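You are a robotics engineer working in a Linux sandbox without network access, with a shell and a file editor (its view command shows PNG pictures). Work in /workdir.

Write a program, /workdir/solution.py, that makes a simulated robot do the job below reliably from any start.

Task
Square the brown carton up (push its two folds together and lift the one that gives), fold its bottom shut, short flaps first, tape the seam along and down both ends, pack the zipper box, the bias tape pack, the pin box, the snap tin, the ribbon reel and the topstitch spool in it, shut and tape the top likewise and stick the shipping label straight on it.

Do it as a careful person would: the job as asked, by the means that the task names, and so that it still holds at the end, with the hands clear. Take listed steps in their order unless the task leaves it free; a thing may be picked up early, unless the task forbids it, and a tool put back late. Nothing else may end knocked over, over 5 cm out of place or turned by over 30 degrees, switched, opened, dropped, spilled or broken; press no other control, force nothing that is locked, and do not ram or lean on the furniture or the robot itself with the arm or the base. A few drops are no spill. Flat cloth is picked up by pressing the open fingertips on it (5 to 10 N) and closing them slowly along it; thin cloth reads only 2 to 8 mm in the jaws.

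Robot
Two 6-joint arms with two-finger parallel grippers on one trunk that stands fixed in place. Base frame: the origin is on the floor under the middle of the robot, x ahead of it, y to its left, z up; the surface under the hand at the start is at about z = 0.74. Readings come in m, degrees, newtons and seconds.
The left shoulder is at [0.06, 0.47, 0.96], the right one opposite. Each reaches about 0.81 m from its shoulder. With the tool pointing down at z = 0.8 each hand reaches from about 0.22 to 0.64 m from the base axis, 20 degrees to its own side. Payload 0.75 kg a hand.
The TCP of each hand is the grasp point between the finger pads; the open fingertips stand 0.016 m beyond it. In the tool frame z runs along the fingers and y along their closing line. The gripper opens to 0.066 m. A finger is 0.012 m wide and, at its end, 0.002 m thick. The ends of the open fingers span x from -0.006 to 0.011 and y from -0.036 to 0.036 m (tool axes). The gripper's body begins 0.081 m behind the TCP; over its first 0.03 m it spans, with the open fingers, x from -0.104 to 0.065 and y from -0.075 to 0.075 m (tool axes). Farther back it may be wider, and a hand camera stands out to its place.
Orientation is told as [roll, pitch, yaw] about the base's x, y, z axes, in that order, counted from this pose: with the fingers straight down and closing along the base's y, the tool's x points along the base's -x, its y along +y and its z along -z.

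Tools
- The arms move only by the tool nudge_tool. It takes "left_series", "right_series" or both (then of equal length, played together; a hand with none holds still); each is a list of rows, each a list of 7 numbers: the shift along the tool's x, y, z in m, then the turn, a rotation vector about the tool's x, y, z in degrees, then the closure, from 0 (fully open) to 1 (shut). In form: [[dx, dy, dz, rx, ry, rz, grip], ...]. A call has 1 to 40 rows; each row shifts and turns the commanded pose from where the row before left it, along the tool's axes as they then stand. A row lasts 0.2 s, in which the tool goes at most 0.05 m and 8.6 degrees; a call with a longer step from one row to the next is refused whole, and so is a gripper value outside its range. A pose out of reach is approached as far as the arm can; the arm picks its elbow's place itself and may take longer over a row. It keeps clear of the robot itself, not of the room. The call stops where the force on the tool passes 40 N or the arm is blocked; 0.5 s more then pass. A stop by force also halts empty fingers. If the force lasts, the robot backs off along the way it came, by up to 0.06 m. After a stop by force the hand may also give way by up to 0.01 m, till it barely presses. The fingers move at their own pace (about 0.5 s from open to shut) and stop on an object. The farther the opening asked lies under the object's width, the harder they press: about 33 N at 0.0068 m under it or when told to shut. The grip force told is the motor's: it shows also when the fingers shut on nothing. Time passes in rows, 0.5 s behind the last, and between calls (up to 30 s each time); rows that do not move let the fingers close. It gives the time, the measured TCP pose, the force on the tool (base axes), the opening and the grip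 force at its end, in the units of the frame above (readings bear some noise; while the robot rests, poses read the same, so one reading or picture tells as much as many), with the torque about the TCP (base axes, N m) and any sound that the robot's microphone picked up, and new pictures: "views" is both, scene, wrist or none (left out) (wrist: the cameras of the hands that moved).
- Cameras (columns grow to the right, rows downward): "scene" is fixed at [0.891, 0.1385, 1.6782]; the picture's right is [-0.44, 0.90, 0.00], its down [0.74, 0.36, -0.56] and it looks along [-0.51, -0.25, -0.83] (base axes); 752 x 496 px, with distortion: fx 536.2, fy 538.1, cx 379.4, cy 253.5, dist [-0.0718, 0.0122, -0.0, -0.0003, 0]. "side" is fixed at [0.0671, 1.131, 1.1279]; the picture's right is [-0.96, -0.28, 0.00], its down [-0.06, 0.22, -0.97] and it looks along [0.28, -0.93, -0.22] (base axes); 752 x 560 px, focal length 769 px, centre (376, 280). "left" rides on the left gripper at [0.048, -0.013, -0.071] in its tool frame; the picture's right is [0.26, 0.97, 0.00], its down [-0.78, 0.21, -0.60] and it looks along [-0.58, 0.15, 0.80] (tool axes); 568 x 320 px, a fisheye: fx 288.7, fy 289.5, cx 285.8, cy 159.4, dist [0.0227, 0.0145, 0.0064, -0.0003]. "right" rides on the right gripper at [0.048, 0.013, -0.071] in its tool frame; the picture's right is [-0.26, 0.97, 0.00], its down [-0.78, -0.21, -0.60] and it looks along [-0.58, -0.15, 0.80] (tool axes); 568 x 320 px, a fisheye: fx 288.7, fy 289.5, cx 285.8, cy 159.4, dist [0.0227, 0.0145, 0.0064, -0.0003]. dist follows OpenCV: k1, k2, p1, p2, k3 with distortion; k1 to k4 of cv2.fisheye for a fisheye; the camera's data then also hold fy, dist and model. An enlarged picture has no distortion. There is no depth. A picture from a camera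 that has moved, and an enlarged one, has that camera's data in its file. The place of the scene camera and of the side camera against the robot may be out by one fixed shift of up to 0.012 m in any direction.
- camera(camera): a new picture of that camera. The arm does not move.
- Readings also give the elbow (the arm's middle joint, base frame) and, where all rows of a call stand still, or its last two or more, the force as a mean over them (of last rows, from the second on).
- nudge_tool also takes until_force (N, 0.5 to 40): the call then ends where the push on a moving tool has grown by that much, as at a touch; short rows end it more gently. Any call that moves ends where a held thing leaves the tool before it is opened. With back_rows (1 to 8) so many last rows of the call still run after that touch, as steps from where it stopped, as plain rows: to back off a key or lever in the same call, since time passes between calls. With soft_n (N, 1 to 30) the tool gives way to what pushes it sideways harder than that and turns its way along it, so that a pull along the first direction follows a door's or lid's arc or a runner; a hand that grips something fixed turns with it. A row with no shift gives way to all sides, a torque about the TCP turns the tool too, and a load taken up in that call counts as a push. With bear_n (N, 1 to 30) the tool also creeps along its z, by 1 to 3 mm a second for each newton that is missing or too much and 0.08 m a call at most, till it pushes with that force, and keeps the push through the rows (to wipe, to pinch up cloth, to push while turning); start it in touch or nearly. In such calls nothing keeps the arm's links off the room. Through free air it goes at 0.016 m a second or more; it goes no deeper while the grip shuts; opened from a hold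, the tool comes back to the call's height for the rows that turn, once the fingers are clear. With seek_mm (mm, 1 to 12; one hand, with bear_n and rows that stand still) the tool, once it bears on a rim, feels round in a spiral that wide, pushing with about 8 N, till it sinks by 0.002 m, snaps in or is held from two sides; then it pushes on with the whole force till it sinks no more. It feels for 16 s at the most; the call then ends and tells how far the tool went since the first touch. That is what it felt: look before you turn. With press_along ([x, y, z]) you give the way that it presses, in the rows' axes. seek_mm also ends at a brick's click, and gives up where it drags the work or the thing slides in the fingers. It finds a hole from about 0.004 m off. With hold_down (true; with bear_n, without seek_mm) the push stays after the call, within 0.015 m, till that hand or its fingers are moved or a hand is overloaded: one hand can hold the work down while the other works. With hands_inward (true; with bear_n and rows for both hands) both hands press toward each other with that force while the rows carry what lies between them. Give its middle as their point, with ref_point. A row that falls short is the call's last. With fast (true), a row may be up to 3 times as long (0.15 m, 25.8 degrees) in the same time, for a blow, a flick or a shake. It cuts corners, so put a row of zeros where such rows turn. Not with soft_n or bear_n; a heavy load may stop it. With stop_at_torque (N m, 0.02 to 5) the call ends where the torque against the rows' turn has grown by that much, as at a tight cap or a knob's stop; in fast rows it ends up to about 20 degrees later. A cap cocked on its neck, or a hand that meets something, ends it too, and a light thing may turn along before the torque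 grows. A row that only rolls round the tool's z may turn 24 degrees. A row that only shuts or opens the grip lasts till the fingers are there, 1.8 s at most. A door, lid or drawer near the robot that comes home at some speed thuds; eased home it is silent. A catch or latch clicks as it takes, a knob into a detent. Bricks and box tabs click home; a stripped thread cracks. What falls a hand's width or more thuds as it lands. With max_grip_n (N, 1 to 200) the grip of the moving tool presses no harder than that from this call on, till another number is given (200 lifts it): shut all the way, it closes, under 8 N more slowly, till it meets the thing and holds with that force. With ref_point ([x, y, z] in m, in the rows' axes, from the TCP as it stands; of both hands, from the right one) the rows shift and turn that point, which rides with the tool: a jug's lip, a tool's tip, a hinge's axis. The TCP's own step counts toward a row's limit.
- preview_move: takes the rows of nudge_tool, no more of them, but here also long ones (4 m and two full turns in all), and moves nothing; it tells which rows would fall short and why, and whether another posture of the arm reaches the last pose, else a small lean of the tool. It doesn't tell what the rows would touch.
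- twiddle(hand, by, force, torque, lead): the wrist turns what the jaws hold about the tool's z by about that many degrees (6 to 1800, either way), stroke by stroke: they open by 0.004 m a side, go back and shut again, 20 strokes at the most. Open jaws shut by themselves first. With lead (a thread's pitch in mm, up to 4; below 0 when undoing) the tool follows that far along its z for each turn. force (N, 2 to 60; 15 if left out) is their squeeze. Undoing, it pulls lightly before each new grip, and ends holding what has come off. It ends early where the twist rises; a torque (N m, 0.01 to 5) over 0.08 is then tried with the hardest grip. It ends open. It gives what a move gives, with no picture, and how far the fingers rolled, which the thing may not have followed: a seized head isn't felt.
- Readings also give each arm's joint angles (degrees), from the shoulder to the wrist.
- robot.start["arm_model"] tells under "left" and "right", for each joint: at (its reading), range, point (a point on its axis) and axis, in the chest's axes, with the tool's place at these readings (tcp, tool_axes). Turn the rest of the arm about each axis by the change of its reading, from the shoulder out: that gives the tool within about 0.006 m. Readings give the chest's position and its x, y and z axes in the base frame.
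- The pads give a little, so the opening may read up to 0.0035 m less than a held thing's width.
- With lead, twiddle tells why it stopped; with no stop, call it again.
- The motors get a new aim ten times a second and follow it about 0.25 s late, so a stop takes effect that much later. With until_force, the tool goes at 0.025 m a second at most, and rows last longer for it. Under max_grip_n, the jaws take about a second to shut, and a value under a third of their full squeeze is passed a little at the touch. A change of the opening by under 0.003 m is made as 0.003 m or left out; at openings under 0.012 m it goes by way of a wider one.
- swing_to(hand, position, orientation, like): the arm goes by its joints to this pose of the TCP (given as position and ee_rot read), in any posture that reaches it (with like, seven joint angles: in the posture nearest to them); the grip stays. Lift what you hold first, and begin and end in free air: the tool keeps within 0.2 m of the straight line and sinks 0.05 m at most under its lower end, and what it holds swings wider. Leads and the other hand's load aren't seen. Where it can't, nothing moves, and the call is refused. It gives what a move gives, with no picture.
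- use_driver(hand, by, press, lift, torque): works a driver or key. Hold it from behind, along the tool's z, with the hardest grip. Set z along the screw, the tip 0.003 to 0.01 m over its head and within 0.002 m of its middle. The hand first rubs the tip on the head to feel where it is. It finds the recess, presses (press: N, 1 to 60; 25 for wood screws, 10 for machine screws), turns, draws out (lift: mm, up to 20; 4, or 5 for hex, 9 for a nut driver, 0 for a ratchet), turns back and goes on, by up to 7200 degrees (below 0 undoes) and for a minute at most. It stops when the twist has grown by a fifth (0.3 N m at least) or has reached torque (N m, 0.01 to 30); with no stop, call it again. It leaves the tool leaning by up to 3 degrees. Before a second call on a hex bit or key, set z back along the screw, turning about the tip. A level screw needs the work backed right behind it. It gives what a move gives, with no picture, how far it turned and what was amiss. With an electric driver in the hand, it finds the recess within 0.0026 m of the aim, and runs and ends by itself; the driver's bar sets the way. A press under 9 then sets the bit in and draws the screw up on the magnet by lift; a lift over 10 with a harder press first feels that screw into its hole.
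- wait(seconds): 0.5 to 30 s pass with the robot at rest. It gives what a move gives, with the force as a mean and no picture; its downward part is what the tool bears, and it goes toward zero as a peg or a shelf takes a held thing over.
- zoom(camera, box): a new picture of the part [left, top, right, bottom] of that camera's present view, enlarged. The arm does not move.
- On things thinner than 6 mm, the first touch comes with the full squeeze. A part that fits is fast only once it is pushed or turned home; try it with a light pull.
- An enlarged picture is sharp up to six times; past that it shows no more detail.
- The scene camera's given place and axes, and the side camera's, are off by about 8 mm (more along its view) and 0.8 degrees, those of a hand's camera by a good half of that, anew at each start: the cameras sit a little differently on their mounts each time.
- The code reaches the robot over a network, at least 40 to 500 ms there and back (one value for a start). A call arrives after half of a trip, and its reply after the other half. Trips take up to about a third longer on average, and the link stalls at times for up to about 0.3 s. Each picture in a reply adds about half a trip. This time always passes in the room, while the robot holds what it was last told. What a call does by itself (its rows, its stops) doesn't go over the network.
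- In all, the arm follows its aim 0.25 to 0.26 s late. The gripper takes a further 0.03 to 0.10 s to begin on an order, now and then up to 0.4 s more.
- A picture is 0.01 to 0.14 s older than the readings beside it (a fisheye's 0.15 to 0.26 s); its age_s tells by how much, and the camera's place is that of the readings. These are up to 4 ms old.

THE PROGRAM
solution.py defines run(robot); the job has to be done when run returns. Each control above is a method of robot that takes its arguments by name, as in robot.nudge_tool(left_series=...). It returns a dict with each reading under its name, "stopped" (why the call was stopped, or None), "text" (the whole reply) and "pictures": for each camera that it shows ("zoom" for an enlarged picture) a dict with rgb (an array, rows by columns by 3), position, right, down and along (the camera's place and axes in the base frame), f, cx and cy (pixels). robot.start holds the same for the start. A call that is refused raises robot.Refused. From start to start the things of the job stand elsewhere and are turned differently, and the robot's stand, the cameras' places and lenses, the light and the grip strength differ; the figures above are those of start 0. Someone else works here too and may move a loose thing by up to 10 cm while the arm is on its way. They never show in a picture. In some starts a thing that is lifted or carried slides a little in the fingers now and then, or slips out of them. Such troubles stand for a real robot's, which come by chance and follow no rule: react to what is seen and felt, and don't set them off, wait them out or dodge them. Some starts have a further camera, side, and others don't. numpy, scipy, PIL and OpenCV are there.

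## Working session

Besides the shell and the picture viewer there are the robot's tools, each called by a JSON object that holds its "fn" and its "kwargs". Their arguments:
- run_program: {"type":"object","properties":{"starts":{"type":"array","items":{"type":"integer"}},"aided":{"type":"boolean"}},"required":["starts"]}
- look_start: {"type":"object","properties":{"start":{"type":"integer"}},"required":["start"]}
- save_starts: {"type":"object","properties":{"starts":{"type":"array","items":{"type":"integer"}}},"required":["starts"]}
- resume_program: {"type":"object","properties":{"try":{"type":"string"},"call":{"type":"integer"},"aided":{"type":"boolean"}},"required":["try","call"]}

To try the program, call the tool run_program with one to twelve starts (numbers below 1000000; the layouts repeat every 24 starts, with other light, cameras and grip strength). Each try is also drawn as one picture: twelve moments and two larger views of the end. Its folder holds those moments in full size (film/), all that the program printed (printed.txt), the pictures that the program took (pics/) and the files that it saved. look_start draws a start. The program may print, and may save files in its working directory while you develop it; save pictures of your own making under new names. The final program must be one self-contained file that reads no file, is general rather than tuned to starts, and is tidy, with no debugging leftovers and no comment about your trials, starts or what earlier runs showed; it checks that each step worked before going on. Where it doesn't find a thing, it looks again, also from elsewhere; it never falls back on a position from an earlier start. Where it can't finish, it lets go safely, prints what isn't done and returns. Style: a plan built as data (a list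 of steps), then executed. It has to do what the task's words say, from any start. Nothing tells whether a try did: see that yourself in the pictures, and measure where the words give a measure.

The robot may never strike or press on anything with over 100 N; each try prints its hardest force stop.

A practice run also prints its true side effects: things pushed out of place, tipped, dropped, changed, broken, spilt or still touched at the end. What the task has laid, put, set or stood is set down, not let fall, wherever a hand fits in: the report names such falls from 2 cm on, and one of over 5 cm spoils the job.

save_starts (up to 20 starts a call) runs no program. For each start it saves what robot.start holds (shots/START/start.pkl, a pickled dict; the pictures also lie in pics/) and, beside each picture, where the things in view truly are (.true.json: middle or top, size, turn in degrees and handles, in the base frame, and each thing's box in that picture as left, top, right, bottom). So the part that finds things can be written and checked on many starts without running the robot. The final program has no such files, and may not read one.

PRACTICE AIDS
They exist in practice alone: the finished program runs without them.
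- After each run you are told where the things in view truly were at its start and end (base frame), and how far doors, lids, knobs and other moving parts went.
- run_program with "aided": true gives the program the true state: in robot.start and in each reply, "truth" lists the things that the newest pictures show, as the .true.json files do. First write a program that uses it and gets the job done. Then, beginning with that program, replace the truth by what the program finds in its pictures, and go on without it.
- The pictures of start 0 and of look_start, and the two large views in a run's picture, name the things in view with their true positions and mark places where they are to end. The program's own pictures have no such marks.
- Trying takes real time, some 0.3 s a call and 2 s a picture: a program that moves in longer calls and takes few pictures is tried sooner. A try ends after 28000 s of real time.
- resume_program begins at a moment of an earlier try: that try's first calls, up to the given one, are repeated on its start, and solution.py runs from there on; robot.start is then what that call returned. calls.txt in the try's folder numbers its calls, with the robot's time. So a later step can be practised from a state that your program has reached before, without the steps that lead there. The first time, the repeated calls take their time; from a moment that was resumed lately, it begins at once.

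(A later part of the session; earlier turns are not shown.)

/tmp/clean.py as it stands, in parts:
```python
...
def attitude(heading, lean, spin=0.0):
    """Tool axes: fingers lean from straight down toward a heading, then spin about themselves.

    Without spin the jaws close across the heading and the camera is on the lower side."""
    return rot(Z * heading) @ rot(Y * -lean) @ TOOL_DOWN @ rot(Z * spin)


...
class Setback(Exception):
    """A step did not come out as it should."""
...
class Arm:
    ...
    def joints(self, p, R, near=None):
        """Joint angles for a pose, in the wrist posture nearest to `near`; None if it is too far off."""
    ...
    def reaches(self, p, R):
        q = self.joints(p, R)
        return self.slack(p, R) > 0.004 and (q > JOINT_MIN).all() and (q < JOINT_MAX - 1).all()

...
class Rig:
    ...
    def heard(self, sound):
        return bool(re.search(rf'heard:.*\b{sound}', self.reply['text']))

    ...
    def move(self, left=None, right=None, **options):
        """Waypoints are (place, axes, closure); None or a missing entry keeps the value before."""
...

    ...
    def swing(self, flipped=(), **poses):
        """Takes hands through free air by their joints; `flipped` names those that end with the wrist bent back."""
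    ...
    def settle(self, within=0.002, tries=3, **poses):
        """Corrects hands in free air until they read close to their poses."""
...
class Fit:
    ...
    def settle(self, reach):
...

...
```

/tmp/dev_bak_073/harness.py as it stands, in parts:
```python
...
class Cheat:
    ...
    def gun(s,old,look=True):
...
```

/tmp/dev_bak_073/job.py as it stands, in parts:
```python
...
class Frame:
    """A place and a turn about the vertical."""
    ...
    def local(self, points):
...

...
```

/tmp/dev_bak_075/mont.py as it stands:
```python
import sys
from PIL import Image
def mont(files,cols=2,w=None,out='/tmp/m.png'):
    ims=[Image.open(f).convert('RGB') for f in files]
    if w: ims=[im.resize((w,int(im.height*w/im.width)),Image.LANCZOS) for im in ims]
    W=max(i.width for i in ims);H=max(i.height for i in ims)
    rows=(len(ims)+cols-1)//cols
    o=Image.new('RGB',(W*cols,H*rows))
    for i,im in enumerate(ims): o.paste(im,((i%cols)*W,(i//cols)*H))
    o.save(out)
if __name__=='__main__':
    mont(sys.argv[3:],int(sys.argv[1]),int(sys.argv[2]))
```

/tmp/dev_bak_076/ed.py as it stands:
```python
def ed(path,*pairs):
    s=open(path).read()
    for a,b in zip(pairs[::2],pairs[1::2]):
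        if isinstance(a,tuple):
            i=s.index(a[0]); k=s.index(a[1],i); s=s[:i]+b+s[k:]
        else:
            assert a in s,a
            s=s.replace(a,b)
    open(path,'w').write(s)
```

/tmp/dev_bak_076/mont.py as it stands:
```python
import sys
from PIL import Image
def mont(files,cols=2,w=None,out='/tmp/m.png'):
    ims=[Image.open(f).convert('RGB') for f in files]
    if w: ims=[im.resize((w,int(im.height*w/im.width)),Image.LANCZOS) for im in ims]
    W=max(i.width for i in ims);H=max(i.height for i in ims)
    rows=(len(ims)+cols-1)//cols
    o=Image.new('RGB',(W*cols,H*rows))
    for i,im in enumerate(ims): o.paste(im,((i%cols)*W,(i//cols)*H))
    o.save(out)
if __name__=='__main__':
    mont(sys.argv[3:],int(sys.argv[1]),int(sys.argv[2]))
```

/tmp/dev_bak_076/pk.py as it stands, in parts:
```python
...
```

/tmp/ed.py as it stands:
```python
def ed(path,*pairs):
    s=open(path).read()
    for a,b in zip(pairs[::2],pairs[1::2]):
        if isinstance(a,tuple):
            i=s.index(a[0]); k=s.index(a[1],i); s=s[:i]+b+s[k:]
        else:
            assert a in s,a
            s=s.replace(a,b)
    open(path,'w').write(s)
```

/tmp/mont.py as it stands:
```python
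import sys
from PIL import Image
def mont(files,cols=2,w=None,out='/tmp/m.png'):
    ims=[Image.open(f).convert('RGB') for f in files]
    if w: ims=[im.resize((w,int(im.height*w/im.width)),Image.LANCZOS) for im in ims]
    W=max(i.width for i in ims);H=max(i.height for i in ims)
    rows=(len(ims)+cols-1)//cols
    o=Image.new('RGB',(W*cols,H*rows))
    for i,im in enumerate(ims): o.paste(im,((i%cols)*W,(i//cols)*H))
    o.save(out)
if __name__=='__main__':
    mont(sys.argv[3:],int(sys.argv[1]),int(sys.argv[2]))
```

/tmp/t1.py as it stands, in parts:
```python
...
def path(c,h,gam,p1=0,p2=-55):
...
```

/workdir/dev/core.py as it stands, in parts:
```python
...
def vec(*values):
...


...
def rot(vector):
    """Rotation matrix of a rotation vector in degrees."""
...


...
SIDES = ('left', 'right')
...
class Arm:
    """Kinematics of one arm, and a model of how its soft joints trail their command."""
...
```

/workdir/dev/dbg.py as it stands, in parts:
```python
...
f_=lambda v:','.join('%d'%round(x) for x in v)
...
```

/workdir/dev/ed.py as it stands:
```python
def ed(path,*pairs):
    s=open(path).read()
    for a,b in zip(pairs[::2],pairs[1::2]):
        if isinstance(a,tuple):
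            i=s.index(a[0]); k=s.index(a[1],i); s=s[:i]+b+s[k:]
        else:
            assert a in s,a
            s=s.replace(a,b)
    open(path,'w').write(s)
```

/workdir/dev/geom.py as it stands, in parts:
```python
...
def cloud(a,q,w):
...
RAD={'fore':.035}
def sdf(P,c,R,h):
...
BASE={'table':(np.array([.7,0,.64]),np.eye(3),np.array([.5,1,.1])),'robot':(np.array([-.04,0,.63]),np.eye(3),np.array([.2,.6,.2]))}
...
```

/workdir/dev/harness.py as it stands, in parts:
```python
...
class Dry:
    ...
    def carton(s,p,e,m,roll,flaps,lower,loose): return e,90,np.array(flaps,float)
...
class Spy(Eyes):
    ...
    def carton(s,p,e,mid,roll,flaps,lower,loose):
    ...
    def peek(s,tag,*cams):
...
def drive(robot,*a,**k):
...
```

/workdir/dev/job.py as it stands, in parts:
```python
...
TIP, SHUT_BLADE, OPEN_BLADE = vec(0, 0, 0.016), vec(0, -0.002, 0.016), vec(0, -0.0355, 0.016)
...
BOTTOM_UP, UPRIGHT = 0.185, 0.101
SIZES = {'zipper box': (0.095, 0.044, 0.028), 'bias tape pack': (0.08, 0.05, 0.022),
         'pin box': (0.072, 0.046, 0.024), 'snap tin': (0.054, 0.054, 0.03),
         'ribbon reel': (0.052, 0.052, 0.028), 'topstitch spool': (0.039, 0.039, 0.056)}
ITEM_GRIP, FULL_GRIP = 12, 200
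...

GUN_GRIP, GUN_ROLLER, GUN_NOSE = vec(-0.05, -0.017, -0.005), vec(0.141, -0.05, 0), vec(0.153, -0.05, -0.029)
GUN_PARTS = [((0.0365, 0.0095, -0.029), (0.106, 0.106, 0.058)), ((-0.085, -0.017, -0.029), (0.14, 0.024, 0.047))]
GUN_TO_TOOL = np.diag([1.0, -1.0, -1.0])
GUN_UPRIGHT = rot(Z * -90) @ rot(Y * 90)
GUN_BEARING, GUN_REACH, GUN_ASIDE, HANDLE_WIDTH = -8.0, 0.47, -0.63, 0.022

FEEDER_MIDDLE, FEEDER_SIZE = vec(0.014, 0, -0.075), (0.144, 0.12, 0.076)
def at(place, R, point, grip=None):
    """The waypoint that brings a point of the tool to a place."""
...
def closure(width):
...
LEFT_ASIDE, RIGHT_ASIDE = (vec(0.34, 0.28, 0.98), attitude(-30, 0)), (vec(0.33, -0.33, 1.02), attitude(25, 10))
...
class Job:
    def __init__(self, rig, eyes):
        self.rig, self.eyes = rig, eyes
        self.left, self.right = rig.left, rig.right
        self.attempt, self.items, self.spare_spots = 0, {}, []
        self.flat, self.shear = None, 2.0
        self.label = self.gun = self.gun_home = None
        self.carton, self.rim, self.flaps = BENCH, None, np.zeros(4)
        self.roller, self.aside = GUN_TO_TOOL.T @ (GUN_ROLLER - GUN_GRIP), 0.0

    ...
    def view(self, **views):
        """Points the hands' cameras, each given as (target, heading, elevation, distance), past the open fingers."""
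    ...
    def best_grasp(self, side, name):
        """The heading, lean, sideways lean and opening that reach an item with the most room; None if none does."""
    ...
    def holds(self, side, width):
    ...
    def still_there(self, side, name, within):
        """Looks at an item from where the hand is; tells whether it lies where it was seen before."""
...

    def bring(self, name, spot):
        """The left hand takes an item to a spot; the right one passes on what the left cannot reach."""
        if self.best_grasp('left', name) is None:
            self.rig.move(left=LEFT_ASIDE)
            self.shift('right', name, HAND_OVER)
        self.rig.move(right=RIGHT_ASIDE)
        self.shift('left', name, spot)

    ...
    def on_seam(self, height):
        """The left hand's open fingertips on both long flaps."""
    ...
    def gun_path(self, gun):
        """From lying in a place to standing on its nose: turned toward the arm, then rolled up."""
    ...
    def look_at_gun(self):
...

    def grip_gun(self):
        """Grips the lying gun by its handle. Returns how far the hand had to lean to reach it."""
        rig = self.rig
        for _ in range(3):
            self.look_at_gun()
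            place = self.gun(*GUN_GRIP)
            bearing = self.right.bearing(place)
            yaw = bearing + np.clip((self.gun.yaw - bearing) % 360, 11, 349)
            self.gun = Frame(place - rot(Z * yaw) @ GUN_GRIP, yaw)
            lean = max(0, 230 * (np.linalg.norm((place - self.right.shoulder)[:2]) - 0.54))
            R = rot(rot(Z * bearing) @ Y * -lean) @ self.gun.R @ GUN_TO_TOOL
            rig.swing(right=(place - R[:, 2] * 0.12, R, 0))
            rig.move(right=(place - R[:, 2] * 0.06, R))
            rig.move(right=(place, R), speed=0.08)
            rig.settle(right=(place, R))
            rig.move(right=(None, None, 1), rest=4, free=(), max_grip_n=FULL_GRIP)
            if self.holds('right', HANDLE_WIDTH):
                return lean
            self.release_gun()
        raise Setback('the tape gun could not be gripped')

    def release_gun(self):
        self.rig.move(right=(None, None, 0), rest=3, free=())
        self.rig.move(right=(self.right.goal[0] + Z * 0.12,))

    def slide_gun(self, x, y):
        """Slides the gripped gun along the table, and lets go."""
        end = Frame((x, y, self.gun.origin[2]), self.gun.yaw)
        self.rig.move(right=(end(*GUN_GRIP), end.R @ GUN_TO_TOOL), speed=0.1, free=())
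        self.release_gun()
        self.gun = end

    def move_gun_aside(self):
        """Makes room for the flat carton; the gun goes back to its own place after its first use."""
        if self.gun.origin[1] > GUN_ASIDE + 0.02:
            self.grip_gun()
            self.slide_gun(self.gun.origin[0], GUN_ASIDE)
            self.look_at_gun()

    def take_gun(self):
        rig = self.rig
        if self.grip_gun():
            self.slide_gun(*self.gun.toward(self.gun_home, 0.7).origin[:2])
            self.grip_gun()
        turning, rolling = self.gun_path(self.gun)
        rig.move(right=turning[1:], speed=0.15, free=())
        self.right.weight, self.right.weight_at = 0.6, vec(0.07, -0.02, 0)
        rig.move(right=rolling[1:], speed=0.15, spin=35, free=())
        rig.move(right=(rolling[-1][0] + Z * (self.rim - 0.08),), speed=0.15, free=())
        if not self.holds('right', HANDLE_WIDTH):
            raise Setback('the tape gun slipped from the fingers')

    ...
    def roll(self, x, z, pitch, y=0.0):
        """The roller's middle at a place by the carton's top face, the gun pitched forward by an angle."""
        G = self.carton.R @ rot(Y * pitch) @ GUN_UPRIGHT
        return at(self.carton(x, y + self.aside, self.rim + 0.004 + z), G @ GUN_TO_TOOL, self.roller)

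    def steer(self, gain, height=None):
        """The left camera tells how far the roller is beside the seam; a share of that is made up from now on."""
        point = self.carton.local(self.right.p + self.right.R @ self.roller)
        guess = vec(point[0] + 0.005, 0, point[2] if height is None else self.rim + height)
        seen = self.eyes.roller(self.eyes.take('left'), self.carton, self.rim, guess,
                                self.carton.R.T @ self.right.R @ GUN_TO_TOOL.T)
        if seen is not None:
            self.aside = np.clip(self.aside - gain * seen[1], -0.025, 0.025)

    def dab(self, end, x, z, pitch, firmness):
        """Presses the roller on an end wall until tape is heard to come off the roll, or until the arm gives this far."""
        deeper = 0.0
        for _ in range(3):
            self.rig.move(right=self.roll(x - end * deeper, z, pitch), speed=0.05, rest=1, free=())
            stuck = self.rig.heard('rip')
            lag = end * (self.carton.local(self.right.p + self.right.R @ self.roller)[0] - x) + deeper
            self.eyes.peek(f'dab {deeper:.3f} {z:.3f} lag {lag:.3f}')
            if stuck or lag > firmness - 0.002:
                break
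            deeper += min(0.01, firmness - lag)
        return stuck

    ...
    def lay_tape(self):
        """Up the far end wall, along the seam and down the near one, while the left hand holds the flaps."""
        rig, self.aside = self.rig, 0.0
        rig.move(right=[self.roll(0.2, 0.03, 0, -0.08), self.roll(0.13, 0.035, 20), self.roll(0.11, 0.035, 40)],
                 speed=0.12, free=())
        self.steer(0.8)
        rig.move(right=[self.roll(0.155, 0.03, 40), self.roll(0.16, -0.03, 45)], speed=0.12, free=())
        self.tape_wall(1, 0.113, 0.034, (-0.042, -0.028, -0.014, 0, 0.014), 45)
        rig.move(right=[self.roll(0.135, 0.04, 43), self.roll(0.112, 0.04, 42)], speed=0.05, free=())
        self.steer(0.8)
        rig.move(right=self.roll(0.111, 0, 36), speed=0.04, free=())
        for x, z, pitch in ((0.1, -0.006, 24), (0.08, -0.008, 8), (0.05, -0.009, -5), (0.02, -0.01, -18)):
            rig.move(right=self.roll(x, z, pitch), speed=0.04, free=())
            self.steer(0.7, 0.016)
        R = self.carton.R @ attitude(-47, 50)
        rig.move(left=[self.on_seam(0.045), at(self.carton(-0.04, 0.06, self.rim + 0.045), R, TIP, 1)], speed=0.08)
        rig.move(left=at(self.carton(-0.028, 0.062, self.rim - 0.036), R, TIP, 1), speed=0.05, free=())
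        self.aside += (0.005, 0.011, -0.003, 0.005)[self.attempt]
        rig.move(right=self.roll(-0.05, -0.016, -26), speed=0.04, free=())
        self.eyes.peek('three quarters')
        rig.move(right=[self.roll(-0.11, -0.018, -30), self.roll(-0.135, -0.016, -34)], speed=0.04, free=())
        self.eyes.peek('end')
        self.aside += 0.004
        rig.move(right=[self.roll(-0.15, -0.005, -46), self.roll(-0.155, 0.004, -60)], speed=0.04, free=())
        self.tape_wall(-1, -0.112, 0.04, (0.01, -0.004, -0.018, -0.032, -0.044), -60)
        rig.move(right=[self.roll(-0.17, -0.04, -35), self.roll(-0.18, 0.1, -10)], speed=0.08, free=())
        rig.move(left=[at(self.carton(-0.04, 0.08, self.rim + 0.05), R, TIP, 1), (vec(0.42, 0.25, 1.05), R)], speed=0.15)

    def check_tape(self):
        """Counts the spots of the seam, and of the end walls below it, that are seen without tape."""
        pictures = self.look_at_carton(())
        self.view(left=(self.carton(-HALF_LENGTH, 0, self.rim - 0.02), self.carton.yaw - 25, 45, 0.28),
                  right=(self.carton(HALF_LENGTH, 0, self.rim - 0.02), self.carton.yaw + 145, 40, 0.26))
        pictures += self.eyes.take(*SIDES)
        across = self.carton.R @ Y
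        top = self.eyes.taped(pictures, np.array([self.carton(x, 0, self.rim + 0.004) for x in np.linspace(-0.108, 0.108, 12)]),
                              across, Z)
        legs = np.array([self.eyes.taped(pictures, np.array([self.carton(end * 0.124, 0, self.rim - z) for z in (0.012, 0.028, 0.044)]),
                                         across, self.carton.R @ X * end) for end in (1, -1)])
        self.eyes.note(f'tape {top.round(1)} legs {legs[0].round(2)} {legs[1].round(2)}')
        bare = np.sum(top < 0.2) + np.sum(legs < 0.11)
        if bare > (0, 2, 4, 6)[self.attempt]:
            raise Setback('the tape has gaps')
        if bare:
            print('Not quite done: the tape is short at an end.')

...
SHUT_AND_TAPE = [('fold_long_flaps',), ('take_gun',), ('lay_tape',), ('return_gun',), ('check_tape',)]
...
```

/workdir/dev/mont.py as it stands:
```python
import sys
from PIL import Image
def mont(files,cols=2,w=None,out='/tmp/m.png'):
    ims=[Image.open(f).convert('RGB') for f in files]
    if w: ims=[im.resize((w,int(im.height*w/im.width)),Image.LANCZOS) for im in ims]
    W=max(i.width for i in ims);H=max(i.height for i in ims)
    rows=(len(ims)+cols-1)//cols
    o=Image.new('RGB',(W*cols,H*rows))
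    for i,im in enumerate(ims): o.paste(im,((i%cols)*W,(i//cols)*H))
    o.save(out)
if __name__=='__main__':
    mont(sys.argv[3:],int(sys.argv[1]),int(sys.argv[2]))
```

```bash
cd /workdir && export OMP_NUM_THREADS=1 OPENBLAS_NUM_THREADS=1 && python3 - <<'EOF'
import sys; sys.path.insert(0,'dev')
from ed import ed
ed('dev/job.py',
"self.roller, self.aside = GUN_TO_TOOL.T @ (GUN_ROLLER - GUN_GRIP), 0.0",
"self.roller, self.aside, self.droop = GUN_TO_TOOL.T @ (GUN_ROLLER - GUN_GRIP), 0.0, 0.0",
"GUN_GRIP, GUN_ROLLER, GUN_NOSE = vec(-0.05, -0.017, -0.005), vec(0.141, -0.05, 0), vec(0.153, -0.05, -0.029)",
"GUN_GRIP, GUN_ROLLER, GUN_NOSE = vec(-0.05, -0.017, -0.005), vec(0.141, -0.05, 0), vec(0.153, -0.05, -0.029)\nGUN_HUB = vec(0.0365, 0.0095, 0.029)",
"GUN_BEARING, GUN_REACH, GUN_ASIDE, HANDLE_WIDTH = -8.0, 0.47, -0.63, 0.022",
"GUN_BEARING, GUN_REACH, GUN_ASIDE, HANDLE_WIDTH = -8.0, 0.47, -0.63, 0.022\nFAR_PITCH, NEAR_PITCH = 54, -70",
"return at(self.carton(x, y + self.aside, self.rim + 0.004 + z), G @ GUN_TO_TOOL, self.roller)",
"place = self.carton(x, y + self.aside - 0.25 * self.droop, self.rim + 0.004 + z + self.droop)\n        return at(place, G @ GUN_TO_TOOL, self.roller)",
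('    def steer(self, gain','        point = self.carton.local(self.right.p'),
'''    def feel_twist(self, before=np.inf):
        """A gun that turns in the jaws holds them wider open. If a wall has just turned it, its roller hangs lower."""
        turned, droop = self.right.width > before + 0.0003, 10 * max(0, self.right.width - HANDLE_WIDTH)
        self.droop = droop if turned else min(droop, self.droop)
        return turned

    def steer(self, gain, height=None):
        """The left camera tells how far the roller is beside the seam; a share of that is made up from now on."""
        if self.droop > 0.008:
            return
''',
('    def dab(self','    def check_tape'),
'''    def dab(self, end, x, z, pitch, gentle):
        """Presses the roller on an end wall until tape is heard to come off the roll, or until arm or grip give."""
        deeper, firmness = 0.0, 0.018 if gentle else 0.024
        for _ in range(3):
            width = self.right.width
            self.rig.move(right=self.roll(x - end * deeper, z, pitch), speed=0.05, rest=1, free=())
            stuck, turned = self.rig.heard('rip'), self.feel_twist(width)
            lag = end * (self.carton.local(self.right.p + self.right.R @ self.roller)[0] - x) + deeper
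            self.eyes.peek(f'dab {deeper:.3f} {z:.3f} lag {lag:.3f} w {self.right.width:.4f}')
            if stuck or lag > firmness - 0.002 or (turned and gentle):
                break
            deeper += min(0.01, firmness - lag)
        return stuck

    def tape_wall(self, end, x, back, heights, pitch):
        """Dabs the tape on an end wall at each height; once more, and harder, if too little of it came off the roll."""
        for gentle in (True, False)[self.attempt > 0:]:
            stuck = 0
            for z in heights:
                self.rig.move(right=self.roll(x + end * back, z + 0.004, pitch), speed=0.08, free=())
                stuck += self.dab(end, x, z, pitch, gentle)
                self.rig.move(right=self.roll(x + end * back, z, pitch), speed=0.06, free=())
            if stuck >= 3:
                return

    def lay_tape(self):
        """Up the far end wall, along the seam and down the near one, while the left hand holds the flaps."""
        rig, self.aside, self.droop = self.rig, 0.0, 0.0
        rig.move(right=[self.roll(0.2, 0.03, 0, -0.08), self.roll(0.13, 0.035, 20), self.roll(0.11, 0.035, 40)],
                 speed=0.12, free=())
        self.steer(0.8)
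        rig.move(right=[self.roll(0.152, 0.03, 45), self.roll(0.15, -0.025, FAR_PITCH)], speed=0.12, free=())
        self.tape_wall(1, 0.113, 0.034, (-0.041, -0.028, -0.014, 0, 0.014), FAR_PITCH)
        rig.move(right=[self.roll(0.135, 0.04, 45), self.roll(0.112 - 0.8 * self.droop, 0.04, 42)], speed=0.05, free=())
        self.steer(0.8)
        for x, z, pitch in ((0.111, 0, 36), (0.1, -0.006, 24), (0.08, -0.008, 8), (0.05, -0.009, -5), (0.02, -0.01, -18)):
            rig.move(right=self.roll(x - 0.8 * self.droop, z - 0.5 * self.droop, pitch), speed=0.04, free=())
            self.feel_twist()
            if pitch < 30:
                self.droop = 0.0
                self.steer(0.7, 0.016)
        R = self.carton.R @ attitude(-47, 50)
        rig.move(left=[self.on_seam(0.045), at(self.carton(-0.04, 0.06, self.rim + 0.045), R, TIP, 1)], speed=0.08)
        rig.move(left=at(self.carton(-0.028, 0.062, self.rim - 0.036), R, TIP, 1), speed=0.05, free=())
        self.aside += (0.005, 0.011, -0.003, 0.005)[self.attempt]
        rig.move(right=self.roll(-0.05, -0.016, -26), speed=0.04, free=())
        self.eyes.peek('three quarters')
        rig.move(right=[self.roll(-0.11, -0.018, -30), self.roll(-0.135, -0.016, -34)], speed=0.04, free=())
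        self.eyes.peek('end')
        self.aside += 0.004
        rig.move(right=[self.roll(-0.15, -0.005, -46), self.roll(-0.155, 0.004, NEAR_PITCH)], speed=0.04, free=())
        self.tape_wall(-1, -0.112, 0.04, (0.01, -0.004, -0.018, -0.032, -0.044), NEAR_PITCH)
        rig.move(right=[self.roll(-0.17, -0.04, -35), self.roll(-0.18, 0.1, -10)], speed=0.08, free=())
        rig.move(left=[at(self.carton(-0.04, 0.08, self.rim + 0.05), R, TIP, 1), (vec(0.42, 0.25, 1.05), R)], speed=0.15)

''',
# draw_near
'''    def bring(self, name, spot):
        """The left hand takes an item to a spot; the right one passes on what the left cannot reach."""
        if self.best_grasp('left', name) is None:
''','''    def draw_near(self, side, point, grip, depth, distance):
        """Presses the fingertips on the top of something far off and draws it toward the shoulder. Returns that shift."""
        arm = self.rig.arms[side]
        inward = rot(Z * arm.bearing(point)) @ -X
        for point, lean in ((point + inward * nearer, lean) for nearer in np.arange(0, 0.03, 0.003) for lean in range(15, 58, 3)):
            R = attitude(arm.bearing(point), lean)
            if arm.reaches(*at(point - Z * depth, R, TIP)[:2]):
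                break
        self.rig.swing(**{side: at(point + Z * 0.08 + inward * 0.04, R, TIP, grip)})
        self.rig.move(**{side: at(point + Z * 0.02, R, TIP)})
        self.rig.move(**{side: [at(point - Z * depth + inward * way, R, TIP) for way in (0, distance)]}, speed=0.04, free=())
        self.rig.move(**{side: at(point + Z * 0.08 + inward * distance, R, TIP)}, speed=0.1)
        return inward * distance

    def fetch(self, name):
        """Draws an item that neither hand can grip toward the nearer arm."""
        side = min(SIDES, key=lambda key: np.linalg.norm(self.items[name].origin - self.rig.arms[key].shoulder))
        for _ in range(2):
            top = self.items[name](0, 0, SIZES[name][2])
            self.view(**{side: (top, self.rig.arms[side].bearing(top), 42, 0.24)})
            self.still_there(side, name, 0)
        item = self.items[name]
        self.items[name] = Frame(item.origin + self.draw_near(side, item(0, 0, SIZES[name][2]), 1, 0.012, 0.06), item.yaw)

    def bring(self, name, spot):
        """The left hand takes an item to a spot; the right one passes on what the left cannot reach."""
        if not any(self.best_grasp(side, name) for side in SIDES):
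            self.rig.move(left=LEFT_ASIDE, right=RIGHT_ASIDE)
            self.fetch(name)
        if self.best_grasp('left', name) is None:
''',
('    def grip_gun(self):','    def release_gun'),
'''    def grip_gun(self):
        """Grips the lying gun by its handle; if it lies too far off, it is first drawn nearer by its roll."""
        rig = self.rig
        for _ in range(5):
            self.look_at_gun()
            place, hub = self.gun(*GUN_GRIP), self.gun(*GUN_HUB)
            bearing, too_far = self.right.bearing(place), np.linalg.norm((place - self.right.shoulder)[:2]) - 0.545
            if too_far > 0:
                rim = hub + rot(Z * self.right.bearing(hub)) @ X * 0.024
                shift = self.draw_near('right', rim, closure(0.016), 0.018, min(0.12, too_far + 0.07))
                self.gun = Frame(self.gun.origin + shift, self.gun.yaw)
                continue
            yaw = bearing + np.clip((self.gun.yaw - bearing) % 360, 11, 349)
            self.gun = Frame(place - rot(Z * yaw) @ GUN_GRIP, yaw)
            R = self.gun.R @ GUN_TO_TOOL
            rig.swing(right=(place + Z * 0.12, R, 0))
            rig.move(right=(place + Z * 0.06, R))
            rig.move(right=(place, R), speed=0.08)
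            rig.settle(right=(place, R))
            rig.move(right=(None, None, 1), rest=4, free=(), max_grip_n=FULL_GRIP)
            if self.holds('right', HANDLE_WIDTH):
                return
            self.release_gun()
        raise Setback('the tape gun could not be gripped')

''',
('        if self.grip_gun():','        turning, rolling = self.gun_path(self.gun)\n        rig.move(right=turning[1:]'),
'        self.grip_gun()\n',
('    def slide_gun','    def take_gun'),
'''    def move_gun_aside(self):
        """Makes room for the flat carton; the gun goes back to its own place after its first use."""
        if self.gun.origin[1] > GUN_ASIDE + 0.02:
            self.grip_gun()
            self.gun = Frame((self.gun.origin[0], GUN_ASIDE, self.gun.origin[2]), self.gun.yaw)
            self.rig.move(right=(self.gun(*GUN_GRIP),), speed=0.1, free=())
            self.release_gun()
            self.look_at_gun()

''')
EOF
sed -n '/def grip_gun/,/def return_gun/p' dev/job.py; cat dev/loader.py; ls runs/076_start13/*.pkl | grep -v look | tr '\n' ' '; ls runs/076_start15/s*.pkl runs/076_start8/s*.pkl | tr '\n' ' '; grep -E "^==|SETB|Setb|gun" runs/076_start15/log.txt | tail -32 | cut -c1-160;  grep -E "^==|SETB|Setb|reel" runs/076_start8/log.txt | tail -22 | cut -c1-160
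```

```text
    def grip_gun(self):
        """Grips the lying gun by its handle; if it lies too far off, it is first drawn nearer by its roll."""
        rig = self.rig
        for _ in range(5):
            self.look_at_gun()
            place, hub = self.gun(*GUN_GRIP), self.gun(*GUN_HUB)
            bearing, too_far = self.right.bearing(place), np.linalg.norm((place - self.right.shoulder)[:2]) - 0.545
            if too_far > 0:
                rim = hub + rot(Z * self.right.bearing(hub)) @ X * 0.024
                shift = self.draw_near('right', rim, closure(0.016), 0.018, min(0.12, too_far + 0.07))
                self.gun = Frame(self.gun.origin + shift, self.gun.yaw)
                continue
            yaw = bearing + np.clip((self.gun.yaw - bearing) % 360, 11, 349)
            self.gun = Frame(place - rot(Z * yaw) @ GUN_GRIP, yaw)
            R = self.gun.R @ GUN_TO_TOOL
            rig.swing(right=(place + Z * 0.12, R, 0))
            rig.move(right=(place + Z * 0.06, R))
            rig.move(right=(place, R), speed=0.08)
            rig.settle(right=(place, R))
            rig.move(right=(None, None, 1), rest=4, free=(), max_grip_n=FULL_GRIP)
            if self.holds('right', HANDLE_WIDTH):
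                return
            self.release_gun()
        raise Setback('the tape gun could not be gripped')

    def release_gun(self):
        self.rig.move(right=(None, None, 0), rest=3, free=())
        self.rig.move(right=(self.right.goal[0] + Z * 0.12,))

    def move_gun_aside(self):
        """Makes room for the flat carton; the gun goes back to its own place after its first use."""
        if self.gun.origin[1] > GUN_ASIDE + 0.02:
            self.grip_gun()
            self.gun = Frame((self.gun.origin[0], GUN_ASIDE, self.gun.origin[2]), self.gun.yaw)
            self.rig.move(right=(self.gun(*GUN_GRIP),), speed=0.1, free=())
            self.release_gun()
            self.look_at_gun()

    def take_gun(self):
        rig = self.rig
        self.grip_gun()
        turning, rolling = self.gun_path(self.gun)
        rig.move(right=turning[1:], speed=0.15, free=())
        self.right.weight, self.right.weight_at = 0.6, vec(0.07, -0.02, 0)
        rig.move(right=rolling[1:], speed=0.15, spin=35, free=())
        rig.move(right=(rolling[-1][0] + Z * (self.rim - 0.08),), speed=0.15, free=())
        if not self.holds('right', HANDLE_WIDTH):
            raise Setback('the tape gun slipped from the fingers')

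    def return_gun(self):
import sys
sys.path.insert(0,'/workdir/dev')
from harness import *
def run(robot): drive(robot,PLAN)
runs/076_start13/s0.pkl runs/076_start13/s12.pkl runs/076_start13/s127.pkl runs/076_start13/s140.pkl runs/076_start13/s154.pkl runs/076_start13/s168.pkl runs/076_start13/s182.pkl runs/076_start13/s194.pkl runs/076_start13/s212.pkl runs/076_start13/s234.pkl runs/076_start13/s244.pkl runs/076_start13/s40.pkl runs/076_start13/s427.pkl runs/076_start13/s435.pkl runs/076_start13/s443.pkl runs/076_start13/s457.pkl runs/076_start13/s467.pkl runs/076_start13/s53.pkl runs/076_start13/s570.pkl runs/076_start13/s578.pkl runs/076_start13/s586.pkl runs/076_start13/s600.pkl runs/076_start13/s610.pkl runs/076_start13/s707.pkl runs/076_start13/s715.pkl runs/076_start13/s723.pkl runs/076_start13/s737.pkl runs/076_start13/s747.pkl runs/076_start13/s846.pkl runs/076_start13/s854.pkl runs/076_start15/s0.pkl runs/076_start15/s12.pkl runs/076_start15/s189.pkl runs/076_start15/s195.pkl runs/076_start15/s208.pkl runs/076_start15/s222.pkl runs/076_start15/s234.pkl runs/076_start15/s252.pkl runs/076_start15/s273.pkl runs/076_start15/s284.pkl runs/076_start15/s288.pkl runs/076_start15/s302.pkl runs/076_start15/s318.pkl runs/076_start15/s332.pkl runs/076_start15/s357.pkl runs/076_start15/s371.pkl runs/076_start15/s68.pkl runs/076_start15/s81.pkl runs/076_start8/s0.pkl runs/076_start8/s12.pkl runs/076_start8/s77.pkl runs/076_start8/s80.pkl runs/076_start8/s83.pkl Setback in "square up": stopped in row 15 (right hand): the force on the tool passed its limit at 40 N (the readings are from after the stop); the commanded pos
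   SETBACK  184 Setback stopped in row 15 (right hand): the force on the tool passed its limit [983, 976, 487, 465]
== square_up [] call 189 t=420
== stand_up [] call 195 t=431
== brace_feet [] call 208 t=470
== fold_short_flaps [] call 222 t=511
== crease_short_flaps [] call 234 t=555
== fold_long_flaps [] call 252 t=596
== take_gun [] call 273 t=647
   [275] tape gun 456,-631,10 moved 0,-2,0 s0.78
== lay_tape [] call 284 t=688
Setback in "lay tape": stopped in row 11 (right hand): the held thing left the tool; the commanded pose is now the measured one
   SETBACK  285 Setback stopped in row 11 (right hand): the held thing left the tool; the comm [983, 976, 879]
== fold_long_flaps [] call 288 t=697
== take_gun [] call 302 t=738
   [304] tape gun 701,-426,107 moved 246,205,0 s0.45
   [306] tape gun 700,-428,108 moved -1,-2,0 s0.78
Setback in "take gun": stopped in row 1 (right hand): the force on the tool passed its limit at 46 N (the readings are from after the stop); the commanded pose 
   SETBACK  313 Setback stopped in row 1 (right hand): the force on the tool passed its limit  [983, 976, 815, 789]
== fold_long_flaps [] call 318 t=775
== take_gun [] call 332 t=812
   [334] tape gun 701,-428,109 moved 1,0,0 s0.80
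   [345] tape gun 698,-427,111 moved -3,1,0 s0.81
Setback in "take gun": stopped in row 1 (right hand): the force on the tool passed its limit at 64 N (the readings are from after the stop); the commanded pose 
   SETBACK  352 Setback stopped in row 1 (right hand): the force on the tool passed its limit  [983, 976, 815, 789]
== fold_long_flaps [] call 357 t=870
== take_gun [] call 371 t=906
   [373] tape gun 702,-427,113 moved 4,0,0 s0.80
   [384] tape gun 699,-428,115 moved -2,-1,0 s0.82
   [395] tape gun 696,-430,118 moved -3,-3,0 s0.72
Setback in "take gun": stopped in row 1 (right hand): the force on the tool passed its limit at 42 N (the readings are from after the stop); the commanded pose 
   SETBACK  402 Setback stopped in row 1 (right hand): the force on the tool passed its limit  [983, 976, 815, 789]
== survey [] call 0 t=0
== clear_table [] call 12 t=18
   [71] ribbon reel 632,-90,-72 moved 1,1,0 s0.75 err 5,4,0 z 740 tilt 0
   [73] ribbon reel 674,-74,-65 moved 43,16,0 s0.70 err -8,1,0 z 740 tilt 0
Setback in "clear table": the ribbon reel is out of reach
   SETBACK  74 Setback the ribbon reel is out of reach [983, 976, 307, 289, 269, 250, 224, 207]
== clear_table [] call 77 t=138
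Setback in "clear table": the ribbon reel is out of reach
   SETBACK  78 Setback the ribbon reel is out of reach [983, 976, 307, 289, 269, 250, 224, 207]
== clear_table [] call 80 t=142
Setback in "clear table": the ribbon reel is out of reach
   SETBACK  81 Setback the ribbon reel is out of reach [983, 976, 307, 289, 269, 250, 224, 207]
== clear_table [] call 83 t=147
Setback in "clear table": the ribbon reel is out of reach
   SETBACK  84 Setback the ribbon reel is out of reach [983, 976, 307, 289, 269, 250, 224, 207]
```

```bash
cd /workdir && export OMP_NUM_THREADS=1 OPENBLAS_NUM_THREADS=1 && cp dev/loader.py solution.py && python3 dev/dry.py 13 2>&1 | grep -vE "^==" | tail -40 | cut -c1-170; sed -n 240,246p runs/076_start13/calls.txt; python3 dev/pk.py 1 900 076_start13/350
```

```text
   short (1025, 1018, 336, 320, 271, 252, 227, 96) left 24
   goal [ 0.49 -0.19  0.74] -111 room 0.009 from [ 0.427 -0.105  0.74 ] -90.0 -0.106
   near [1018, 551] r.tip/f-1=-1@18/28
   near [1018, 553] r.d405/f1=3@7/14 hands=3@7/14
   near [1018, 612] l.d405/f1=2@10/11 r.d405/f1=5@10/11
   short (1025, 1018, 591, 576) right 12
   near [591, 580] l.tip/w1=-2@0/1
   short (1025, 1018, 591, 581) right 4
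   short (1025, 1018, 591, 581) right 16
   near [1018, 592] l.tip/w1=-1@0/1
   near [698, 685] hands=17@8/10 l.cube/box=-2@9/10
   near [698, 686] hands=17@0/3
   near [1018, 706] l.cube/box=5@0/8
   near [1018, 933] hands=5@3/11
   short (1025, 1018, 719, 576) right 12
   short (1025, 1018, 719, 581) right 4
   short (1025, 1018, 719, 581) right 16
   near [698, 685] hands=17@8/10 l.cube/box=-2@9/10
   near [698, 686] hands=17@0/3
   near [1018, 706] l.cube/box=3@0/8
   near [1018, 933] hands=4@3/11
   near [911, 896] r.rail/robot=3@1/6
   near [942, 912] r.rail/robot=1@3/5
   near [942, 910] r.rail/robot=-7@0/1
   near [911, 896] r.rail/robot=-6@0/6
   near [911, 896] r.rail/robot=1@0/2
   near [942, 912] r.rail/robot=-11@4/5
   near [942, 910] r.rail/robot=4@0/4
   near [911, 896] r.rail/robot=3@1/6
   near [942, 912] r.rail/robot=1@3/5
   near [942, 910] r.rail/robot=-7@0/1
   near [911, 896] r.rail/robot=-6@0/6
   near [911, 896] r.rail/robot=1@0/2
   near [942, 912] r.rail/robot=-11@4/5
   near [1018, 943] r.rail/robot=1@0/18
dry ok, t=1387
240 611.8 s nudge_tool
241 614.2 s nudge_tool
242 620.0 s nudge_tool
243 625.4 s nudge_tool
244 627.1 s nudge_tool
245 631.0 s nudge_tool
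246 631.5 s camera
```

View /tmp/m.png

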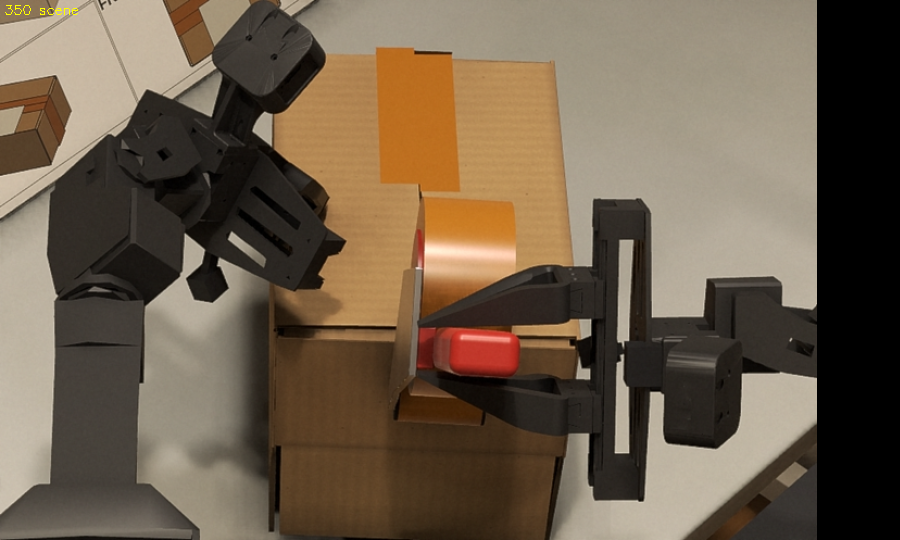

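```bash
cd /workdir && python3 dev/mont.py 2 750 start0/pics/000_scene.png start0/pics/000_side.png; grep -n "robot" dev/geom.py
```

```text
26:BASE={'table':(np.array([.7,0,.64]),np.eye(3),np.array([.5,1,.1])),'robot':(np.array([-.04,0,.63]),np.eye(3),np.array([.2,.6,.2]))}
```

View /tmp/m.png

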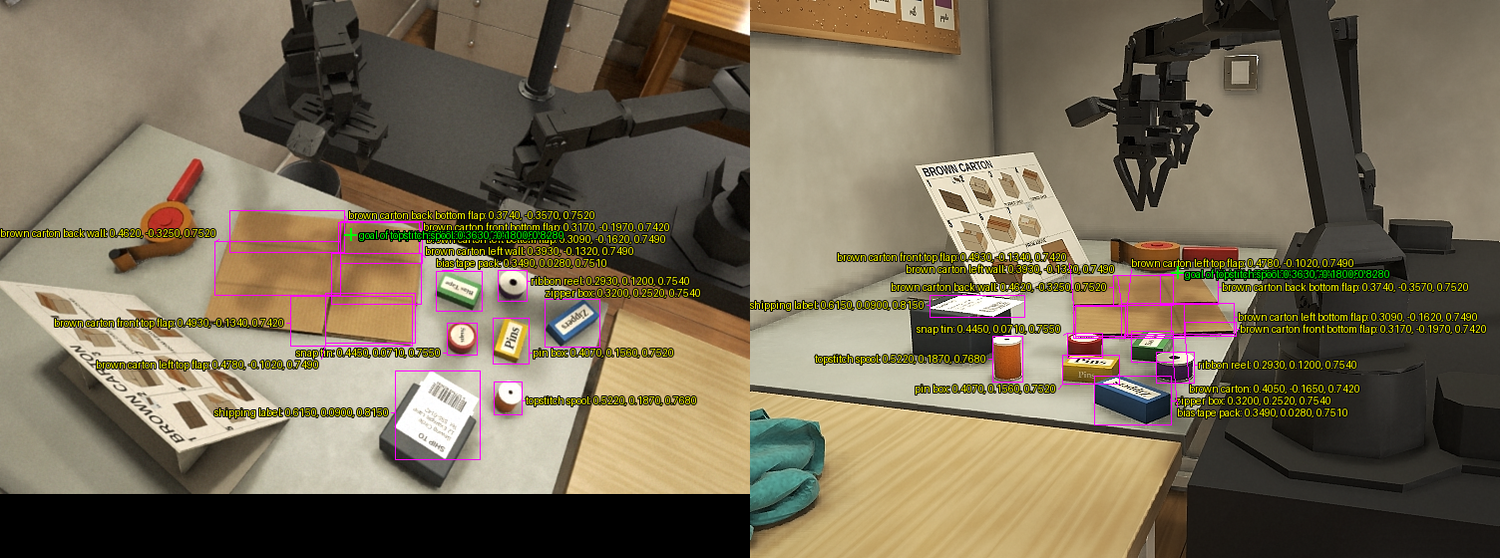

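```bash
cd /workdir && export OMP_NUM_THREADS=1 OPENBLAS_NUM_THREADS=1 && python3 - <<'EOF'
import sys; sys.path.insert(0,'dev')
from job import *
import geom
class R: pass
rig=R(); rig.left,rig.right=Arm('left'),Arm('right')
j=Job(rig,None); a=rig.right; j.rim=UPRIGHT
for pit in (-55,-60,-63,-66,-70):
  out=[]
  for x in (-.152,-.14):
    p,Rm,_=j.roll(x,-.044,pit); q=a.joints(p,Rm); a.p,a.R=p,Rm
    C=geom.cloud(a,q,.022)
    out.append({k:round(1000*(geom.sdf(P,*geom.BASE['robot']).min()-geom.RAD.get(k,0))) for k,P in C.items() if k in('rail','cube','d405','body','motor')})
  print(pit,out)
EOF
```

```text
-55 [{'rail': 29, 'd405': 105, 'cube': 64, 'body': 55}, {'rail': 29, 'd405': 105, 'cube': 70, 'body': 55}]
-60 [{'rail': 15, 'd405': 89, 'cube': 55, 'body': 43}, {'rail': 15, 'd405': 89, 'cube': 60, 'body': 43}]
-63 [{'rail': 7, 'd405': 79, 'cube': 48, 'body': 36}, {'rail': 7, 'd405': 79, 'cube': 54, 'body': 36}]
-66 [{'rail': -2, 'd405': 69, 'cube': 42, 'body': 28}, {'rail': -2, 'd405': 69, 'cube': 46, 'body': 28}]
-70 [{'rail': -13, 'd405': 55, 'cube': 32, 'body': 18}, {'rail': -11, 'd405': 55, 'cube': 37, 'body': 18}]
```

```bash
cd /workdir && export OMP_NUM_THREADS=1 OPENBLAS_NUM_THREADS=1 && python3 - <<'EOF'
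import sys; sys.path.insert(0,'dev')
from ed import ed
ed('dev/job.py',
"\nFAR_PITCH, NEAR_PITCH = 54, -70","",
'''    def feel_twist(''','''    def by_wall(self, x, z):
        """The roller by an end wall. The flatter the gun lies, the less it twists; low down there is less room for that."""
        return self.roll(x, z, np.interp(self.rim + z, (0.057, 0.115), (50, 57) if x > 0 else (-60, -74)))

    def feel_twist(''',
"def dab(self, end, x, z, pitch, gentle):","def dab(self, end, x, z, gentle):",
"self.roll(x - end * deeper, z, pitch)","self.by_wall(x - end * deeper, z)",
"def tape_wall(self, end, x, back, heights, pitch):","def tape_wall(self, end, x, back, heights):",
"self.roll(x + end * back, z + 0.004, pitch)","self.by_wall(x + end * back, z + 0.004)",
"self.dab(end, x, z, pitch, gentle)","self.dab(end, x, z, gentle)",
"self.roll(x + end * back, z, pitch)","self.by_wall(x + end * back, z)",
"self.roll(0.15, -0.025, FAR_PITCH)","self.by_wall(0.15, -0.025)",
", 0, 0.014), FAR_PITCH)",", 0, 0.014))",
"self.roll(-0.155, 0.004, NEAR_PITCH)","self.roll(-0.155, 0.004, -60)",
"-0.044), NEAR_PITCH)","-0.044))")
EOF
python3 dev/dry.py 13 2>&1 | grep -vE "^==" | tail -8 | cut -c1-170
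cat > solution.py <<'EOF'
import sys
sys.path.insert(0,'/workdir/dev')
from harness import *
def probe(j):
    rig=j.rig; j.aside=j.droop=0
    rig.move(right=[j.roll(-.1,.08,0,-.05),j.roll(.1,.08,20,-.05),j.roll(.17,.04,50)],speed=.12,free=())
    for x in (.155,.17,.185,.2,.215):
        out=[]
        for z in (-.125,-.111,-.097,-.083,-.05):
            rig.move(right=j.roll(x,z,56),speed=.06,free=(),rest=1)
            out.append(f_((j.carton.local(j.right.p+j.right.R@j.roller)-vec(x,0,j.rim+.004+z))*1000))
        print('   probe',x,out)
    rig.move(right=j.roll(.17,.04,30),speed=.1,free=())
Job.probe=probe
def run(robot):
    t=robot.start['t']
    if t<200: drive(robot,[[('clear_table',)]],'076_start8/s77.pkl')
    elif t<660: drive(robot,[[('lay_tape',),('return_gun',),('check_tape',)],[('take_gun',),('probe',)]][:2],'076_start13/s244.pkl',setup=lambda j:setattr(job,'TRIES',1))
    else: drive(robot,[SHUT_AND_TAPE],'076_start15/s288.pkl')
EOF
```

```text
   short (1028, 1021, 718, 575) right 12
   short (1028, 1021, 718, 580) right 4
   short (1028, 1021, 718, 580) right 16
   near [697, 684] hands=17@8/10 l.cube/box=-2@9/10
   near [697, 685] hands=17@0/3
   near [1021, 705] l.cube/box=3@0/8
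   near [1021, 936] hands=4@3/11
dry ok, t=1384
```

```bash
cd /workdir && sed -i 's/j.roll(-.1,.08,0,-.05),j.roll(.1,.08,20,-.05),j.roll(.17,.04,50)/j.roll(.2,.03,0,-.08),j.roll(.15,.035,20),j.roll(.16,.04,50)/' solution.py
```

```text
(no output)
```

{"fn": "resume_program", "kwargs": {"try": "076_start13", "call": 244, "aided": true}}

```text
start 13: the program ran to its end; ended at 858 s after 136 calls; force stops 0; side effects: none; picture: runs/077_start13/film.png
truly, at the start (base frame, m): brown carton middle [0.427, -0.105, 0.742], turned -90.0 degrees; zipper box middle [0.32, 0.267, 0.754], turned -178.0 degrees; brown carton inside top [0.382, -0.105, 0.828], turned -90.0 degrees; bias tape pack middle [0.525, 0.079, 0.751], turned -141.0 degrees; pin box middle [0.312, 0.096, 0.752], turned -130.0 degrees; snap tin middle [0.418, 0.177, 0.755], turned -104.0 degrees; ribbon reel middle [0.597, 0.264, 0.754], turned 5.0 degrees; topstitch spool middle [0.498, 0.281, 0.768], turned 180.0 degrees; shipping label middle [0.622, 0.16, 0.815], turned -90.0 degrees; brown carton left bottom flap middle [0.337, -0.07, 0.749], turned to 0.0 degrees (shut 90.0, open 0.0); brown carton front bottom flap middle [0.333, -0.105, 0.742], turned to 0.0 degrees (shut 90.0, open 0.0); brown carton left wall middle [0.427, -0.07, 0.749], turned to 2.0 degrees (shut 90.0, open 0.0); brown carton back bottom flap middle [0.333, -0.275, 0.752], turned to 0.0 degrees (shut 90.0, open 0.0); brown carton left top flap middle [0.517, -0.07, 0.749], turned to 0.0 degrees (shut 90.0, open 0.0); brown carton back wall middle [0.427, -0.275, 0.752], turned to 178.0 degrees (shut 90.0, open 0.0); brown carton front top flap middle [0.521, -0.105, 0.742], turned to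 0.0 degrees (shut 90.0, open 0.0)
truly, at the end (base frame, m): brown carton middle [0.381, -0.223, 0.876], turned -45.0 degrees; zipper box middle [0.32, 0.267, 0.754], turned -178.0 degrees; brown carton inside top [0.442, -0.161, 0.921], turned -45.0 degrees; bias tape pack middle [0.361, 0.575, 0.751], turned -180.0 degrees; pin box middle [0.361, 0.438, 0.752], turned 0.0 degrees; snap tin middle [0.418, 0.177, 0.755], turned -104.0 degrees; ribbon reel middle [0.597, 0.264, 0.754], turned 5.0 degrees; topstitch spool middle [0.498, 0.281, 0.768], turned 180.0 degrees; shipping label middle [0.622, 0.16, 0.815], turned -90.0 degrees; brown carton right bottom flap middle [0.501, -0.217, 0.923], turned to 90.1 degrees (shut 90.0, open 0.0); brown carton right wall middle [0.531, -0.249, 0.876], turned to 87.8 degrees (shut 90.0, open 0.0); brown carton left bottom flap middle [0.387, -0.109, 0.923], turned to 90.9 degrees (shut 90.0, open 0.0); brown carton left wall middle [0.358, -0.077, 0.876], turned to 87.8 degrees (shut 90.0, open 0.0); brown carton front bottom flap middle [0.411, -0.192, 0.927], turned to 90.1 degrees (shut 90.0, open 0.0); brown carton back bottom flap middle [0.477, -0.134, 0.927], turned to 90.3 degrees (shut 90.0, open 0.0); brown carton right top flap middle [0.531, -0.249, 0.787], turned to 0.0 degrees (shut 90.0, open 0.0)
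truly, parts that move: brown carton left bottom flap turns from 90 (shut) to 0 (open) degrees: 0 at the start, -16.9 to 155.7 on the way, 90.9 at the end; brown carton front bottom flap turns from 90 (shut) to 0 (open) degrees: 0 at the start, -26.3 to 90.3 on the way, 90.1 at the end; brown carton left wall turns from 90 (shut) to 0 (open) degrees: 2 at the start, 2 to 135 on the way, 87.8 at the end; brown carton back bottom flap turns from 90 (shut) to 0 (open) degrees: 0 at the start, -25.4 to 90.3 on the way, 90.3 at the end; brown carton left top flap turns from 90 (shut) to 0 (open) degrees: 0 at the start, -0.1 to 3.4 on the way, 1.2 at the end; brown carton back wall turns from 90 (shut) to 0 (open) degrees: 178 at the start, 45 to 178 on the way, 92.2 at the end; brown carton front top flap turns from 90 (shut) to 0 (open) degrees: 0 at the start, -1.7 to 1.4 on the way, 0.9 at the end; brown carton back top flap turns from 90 (shut) to 0 (open) degrees: 0 at the start, -2.6 to 2.5 on the way, -2 at the end
== check_tape [] call 372 t=840
GAVE UP ('lay_tape',)
```

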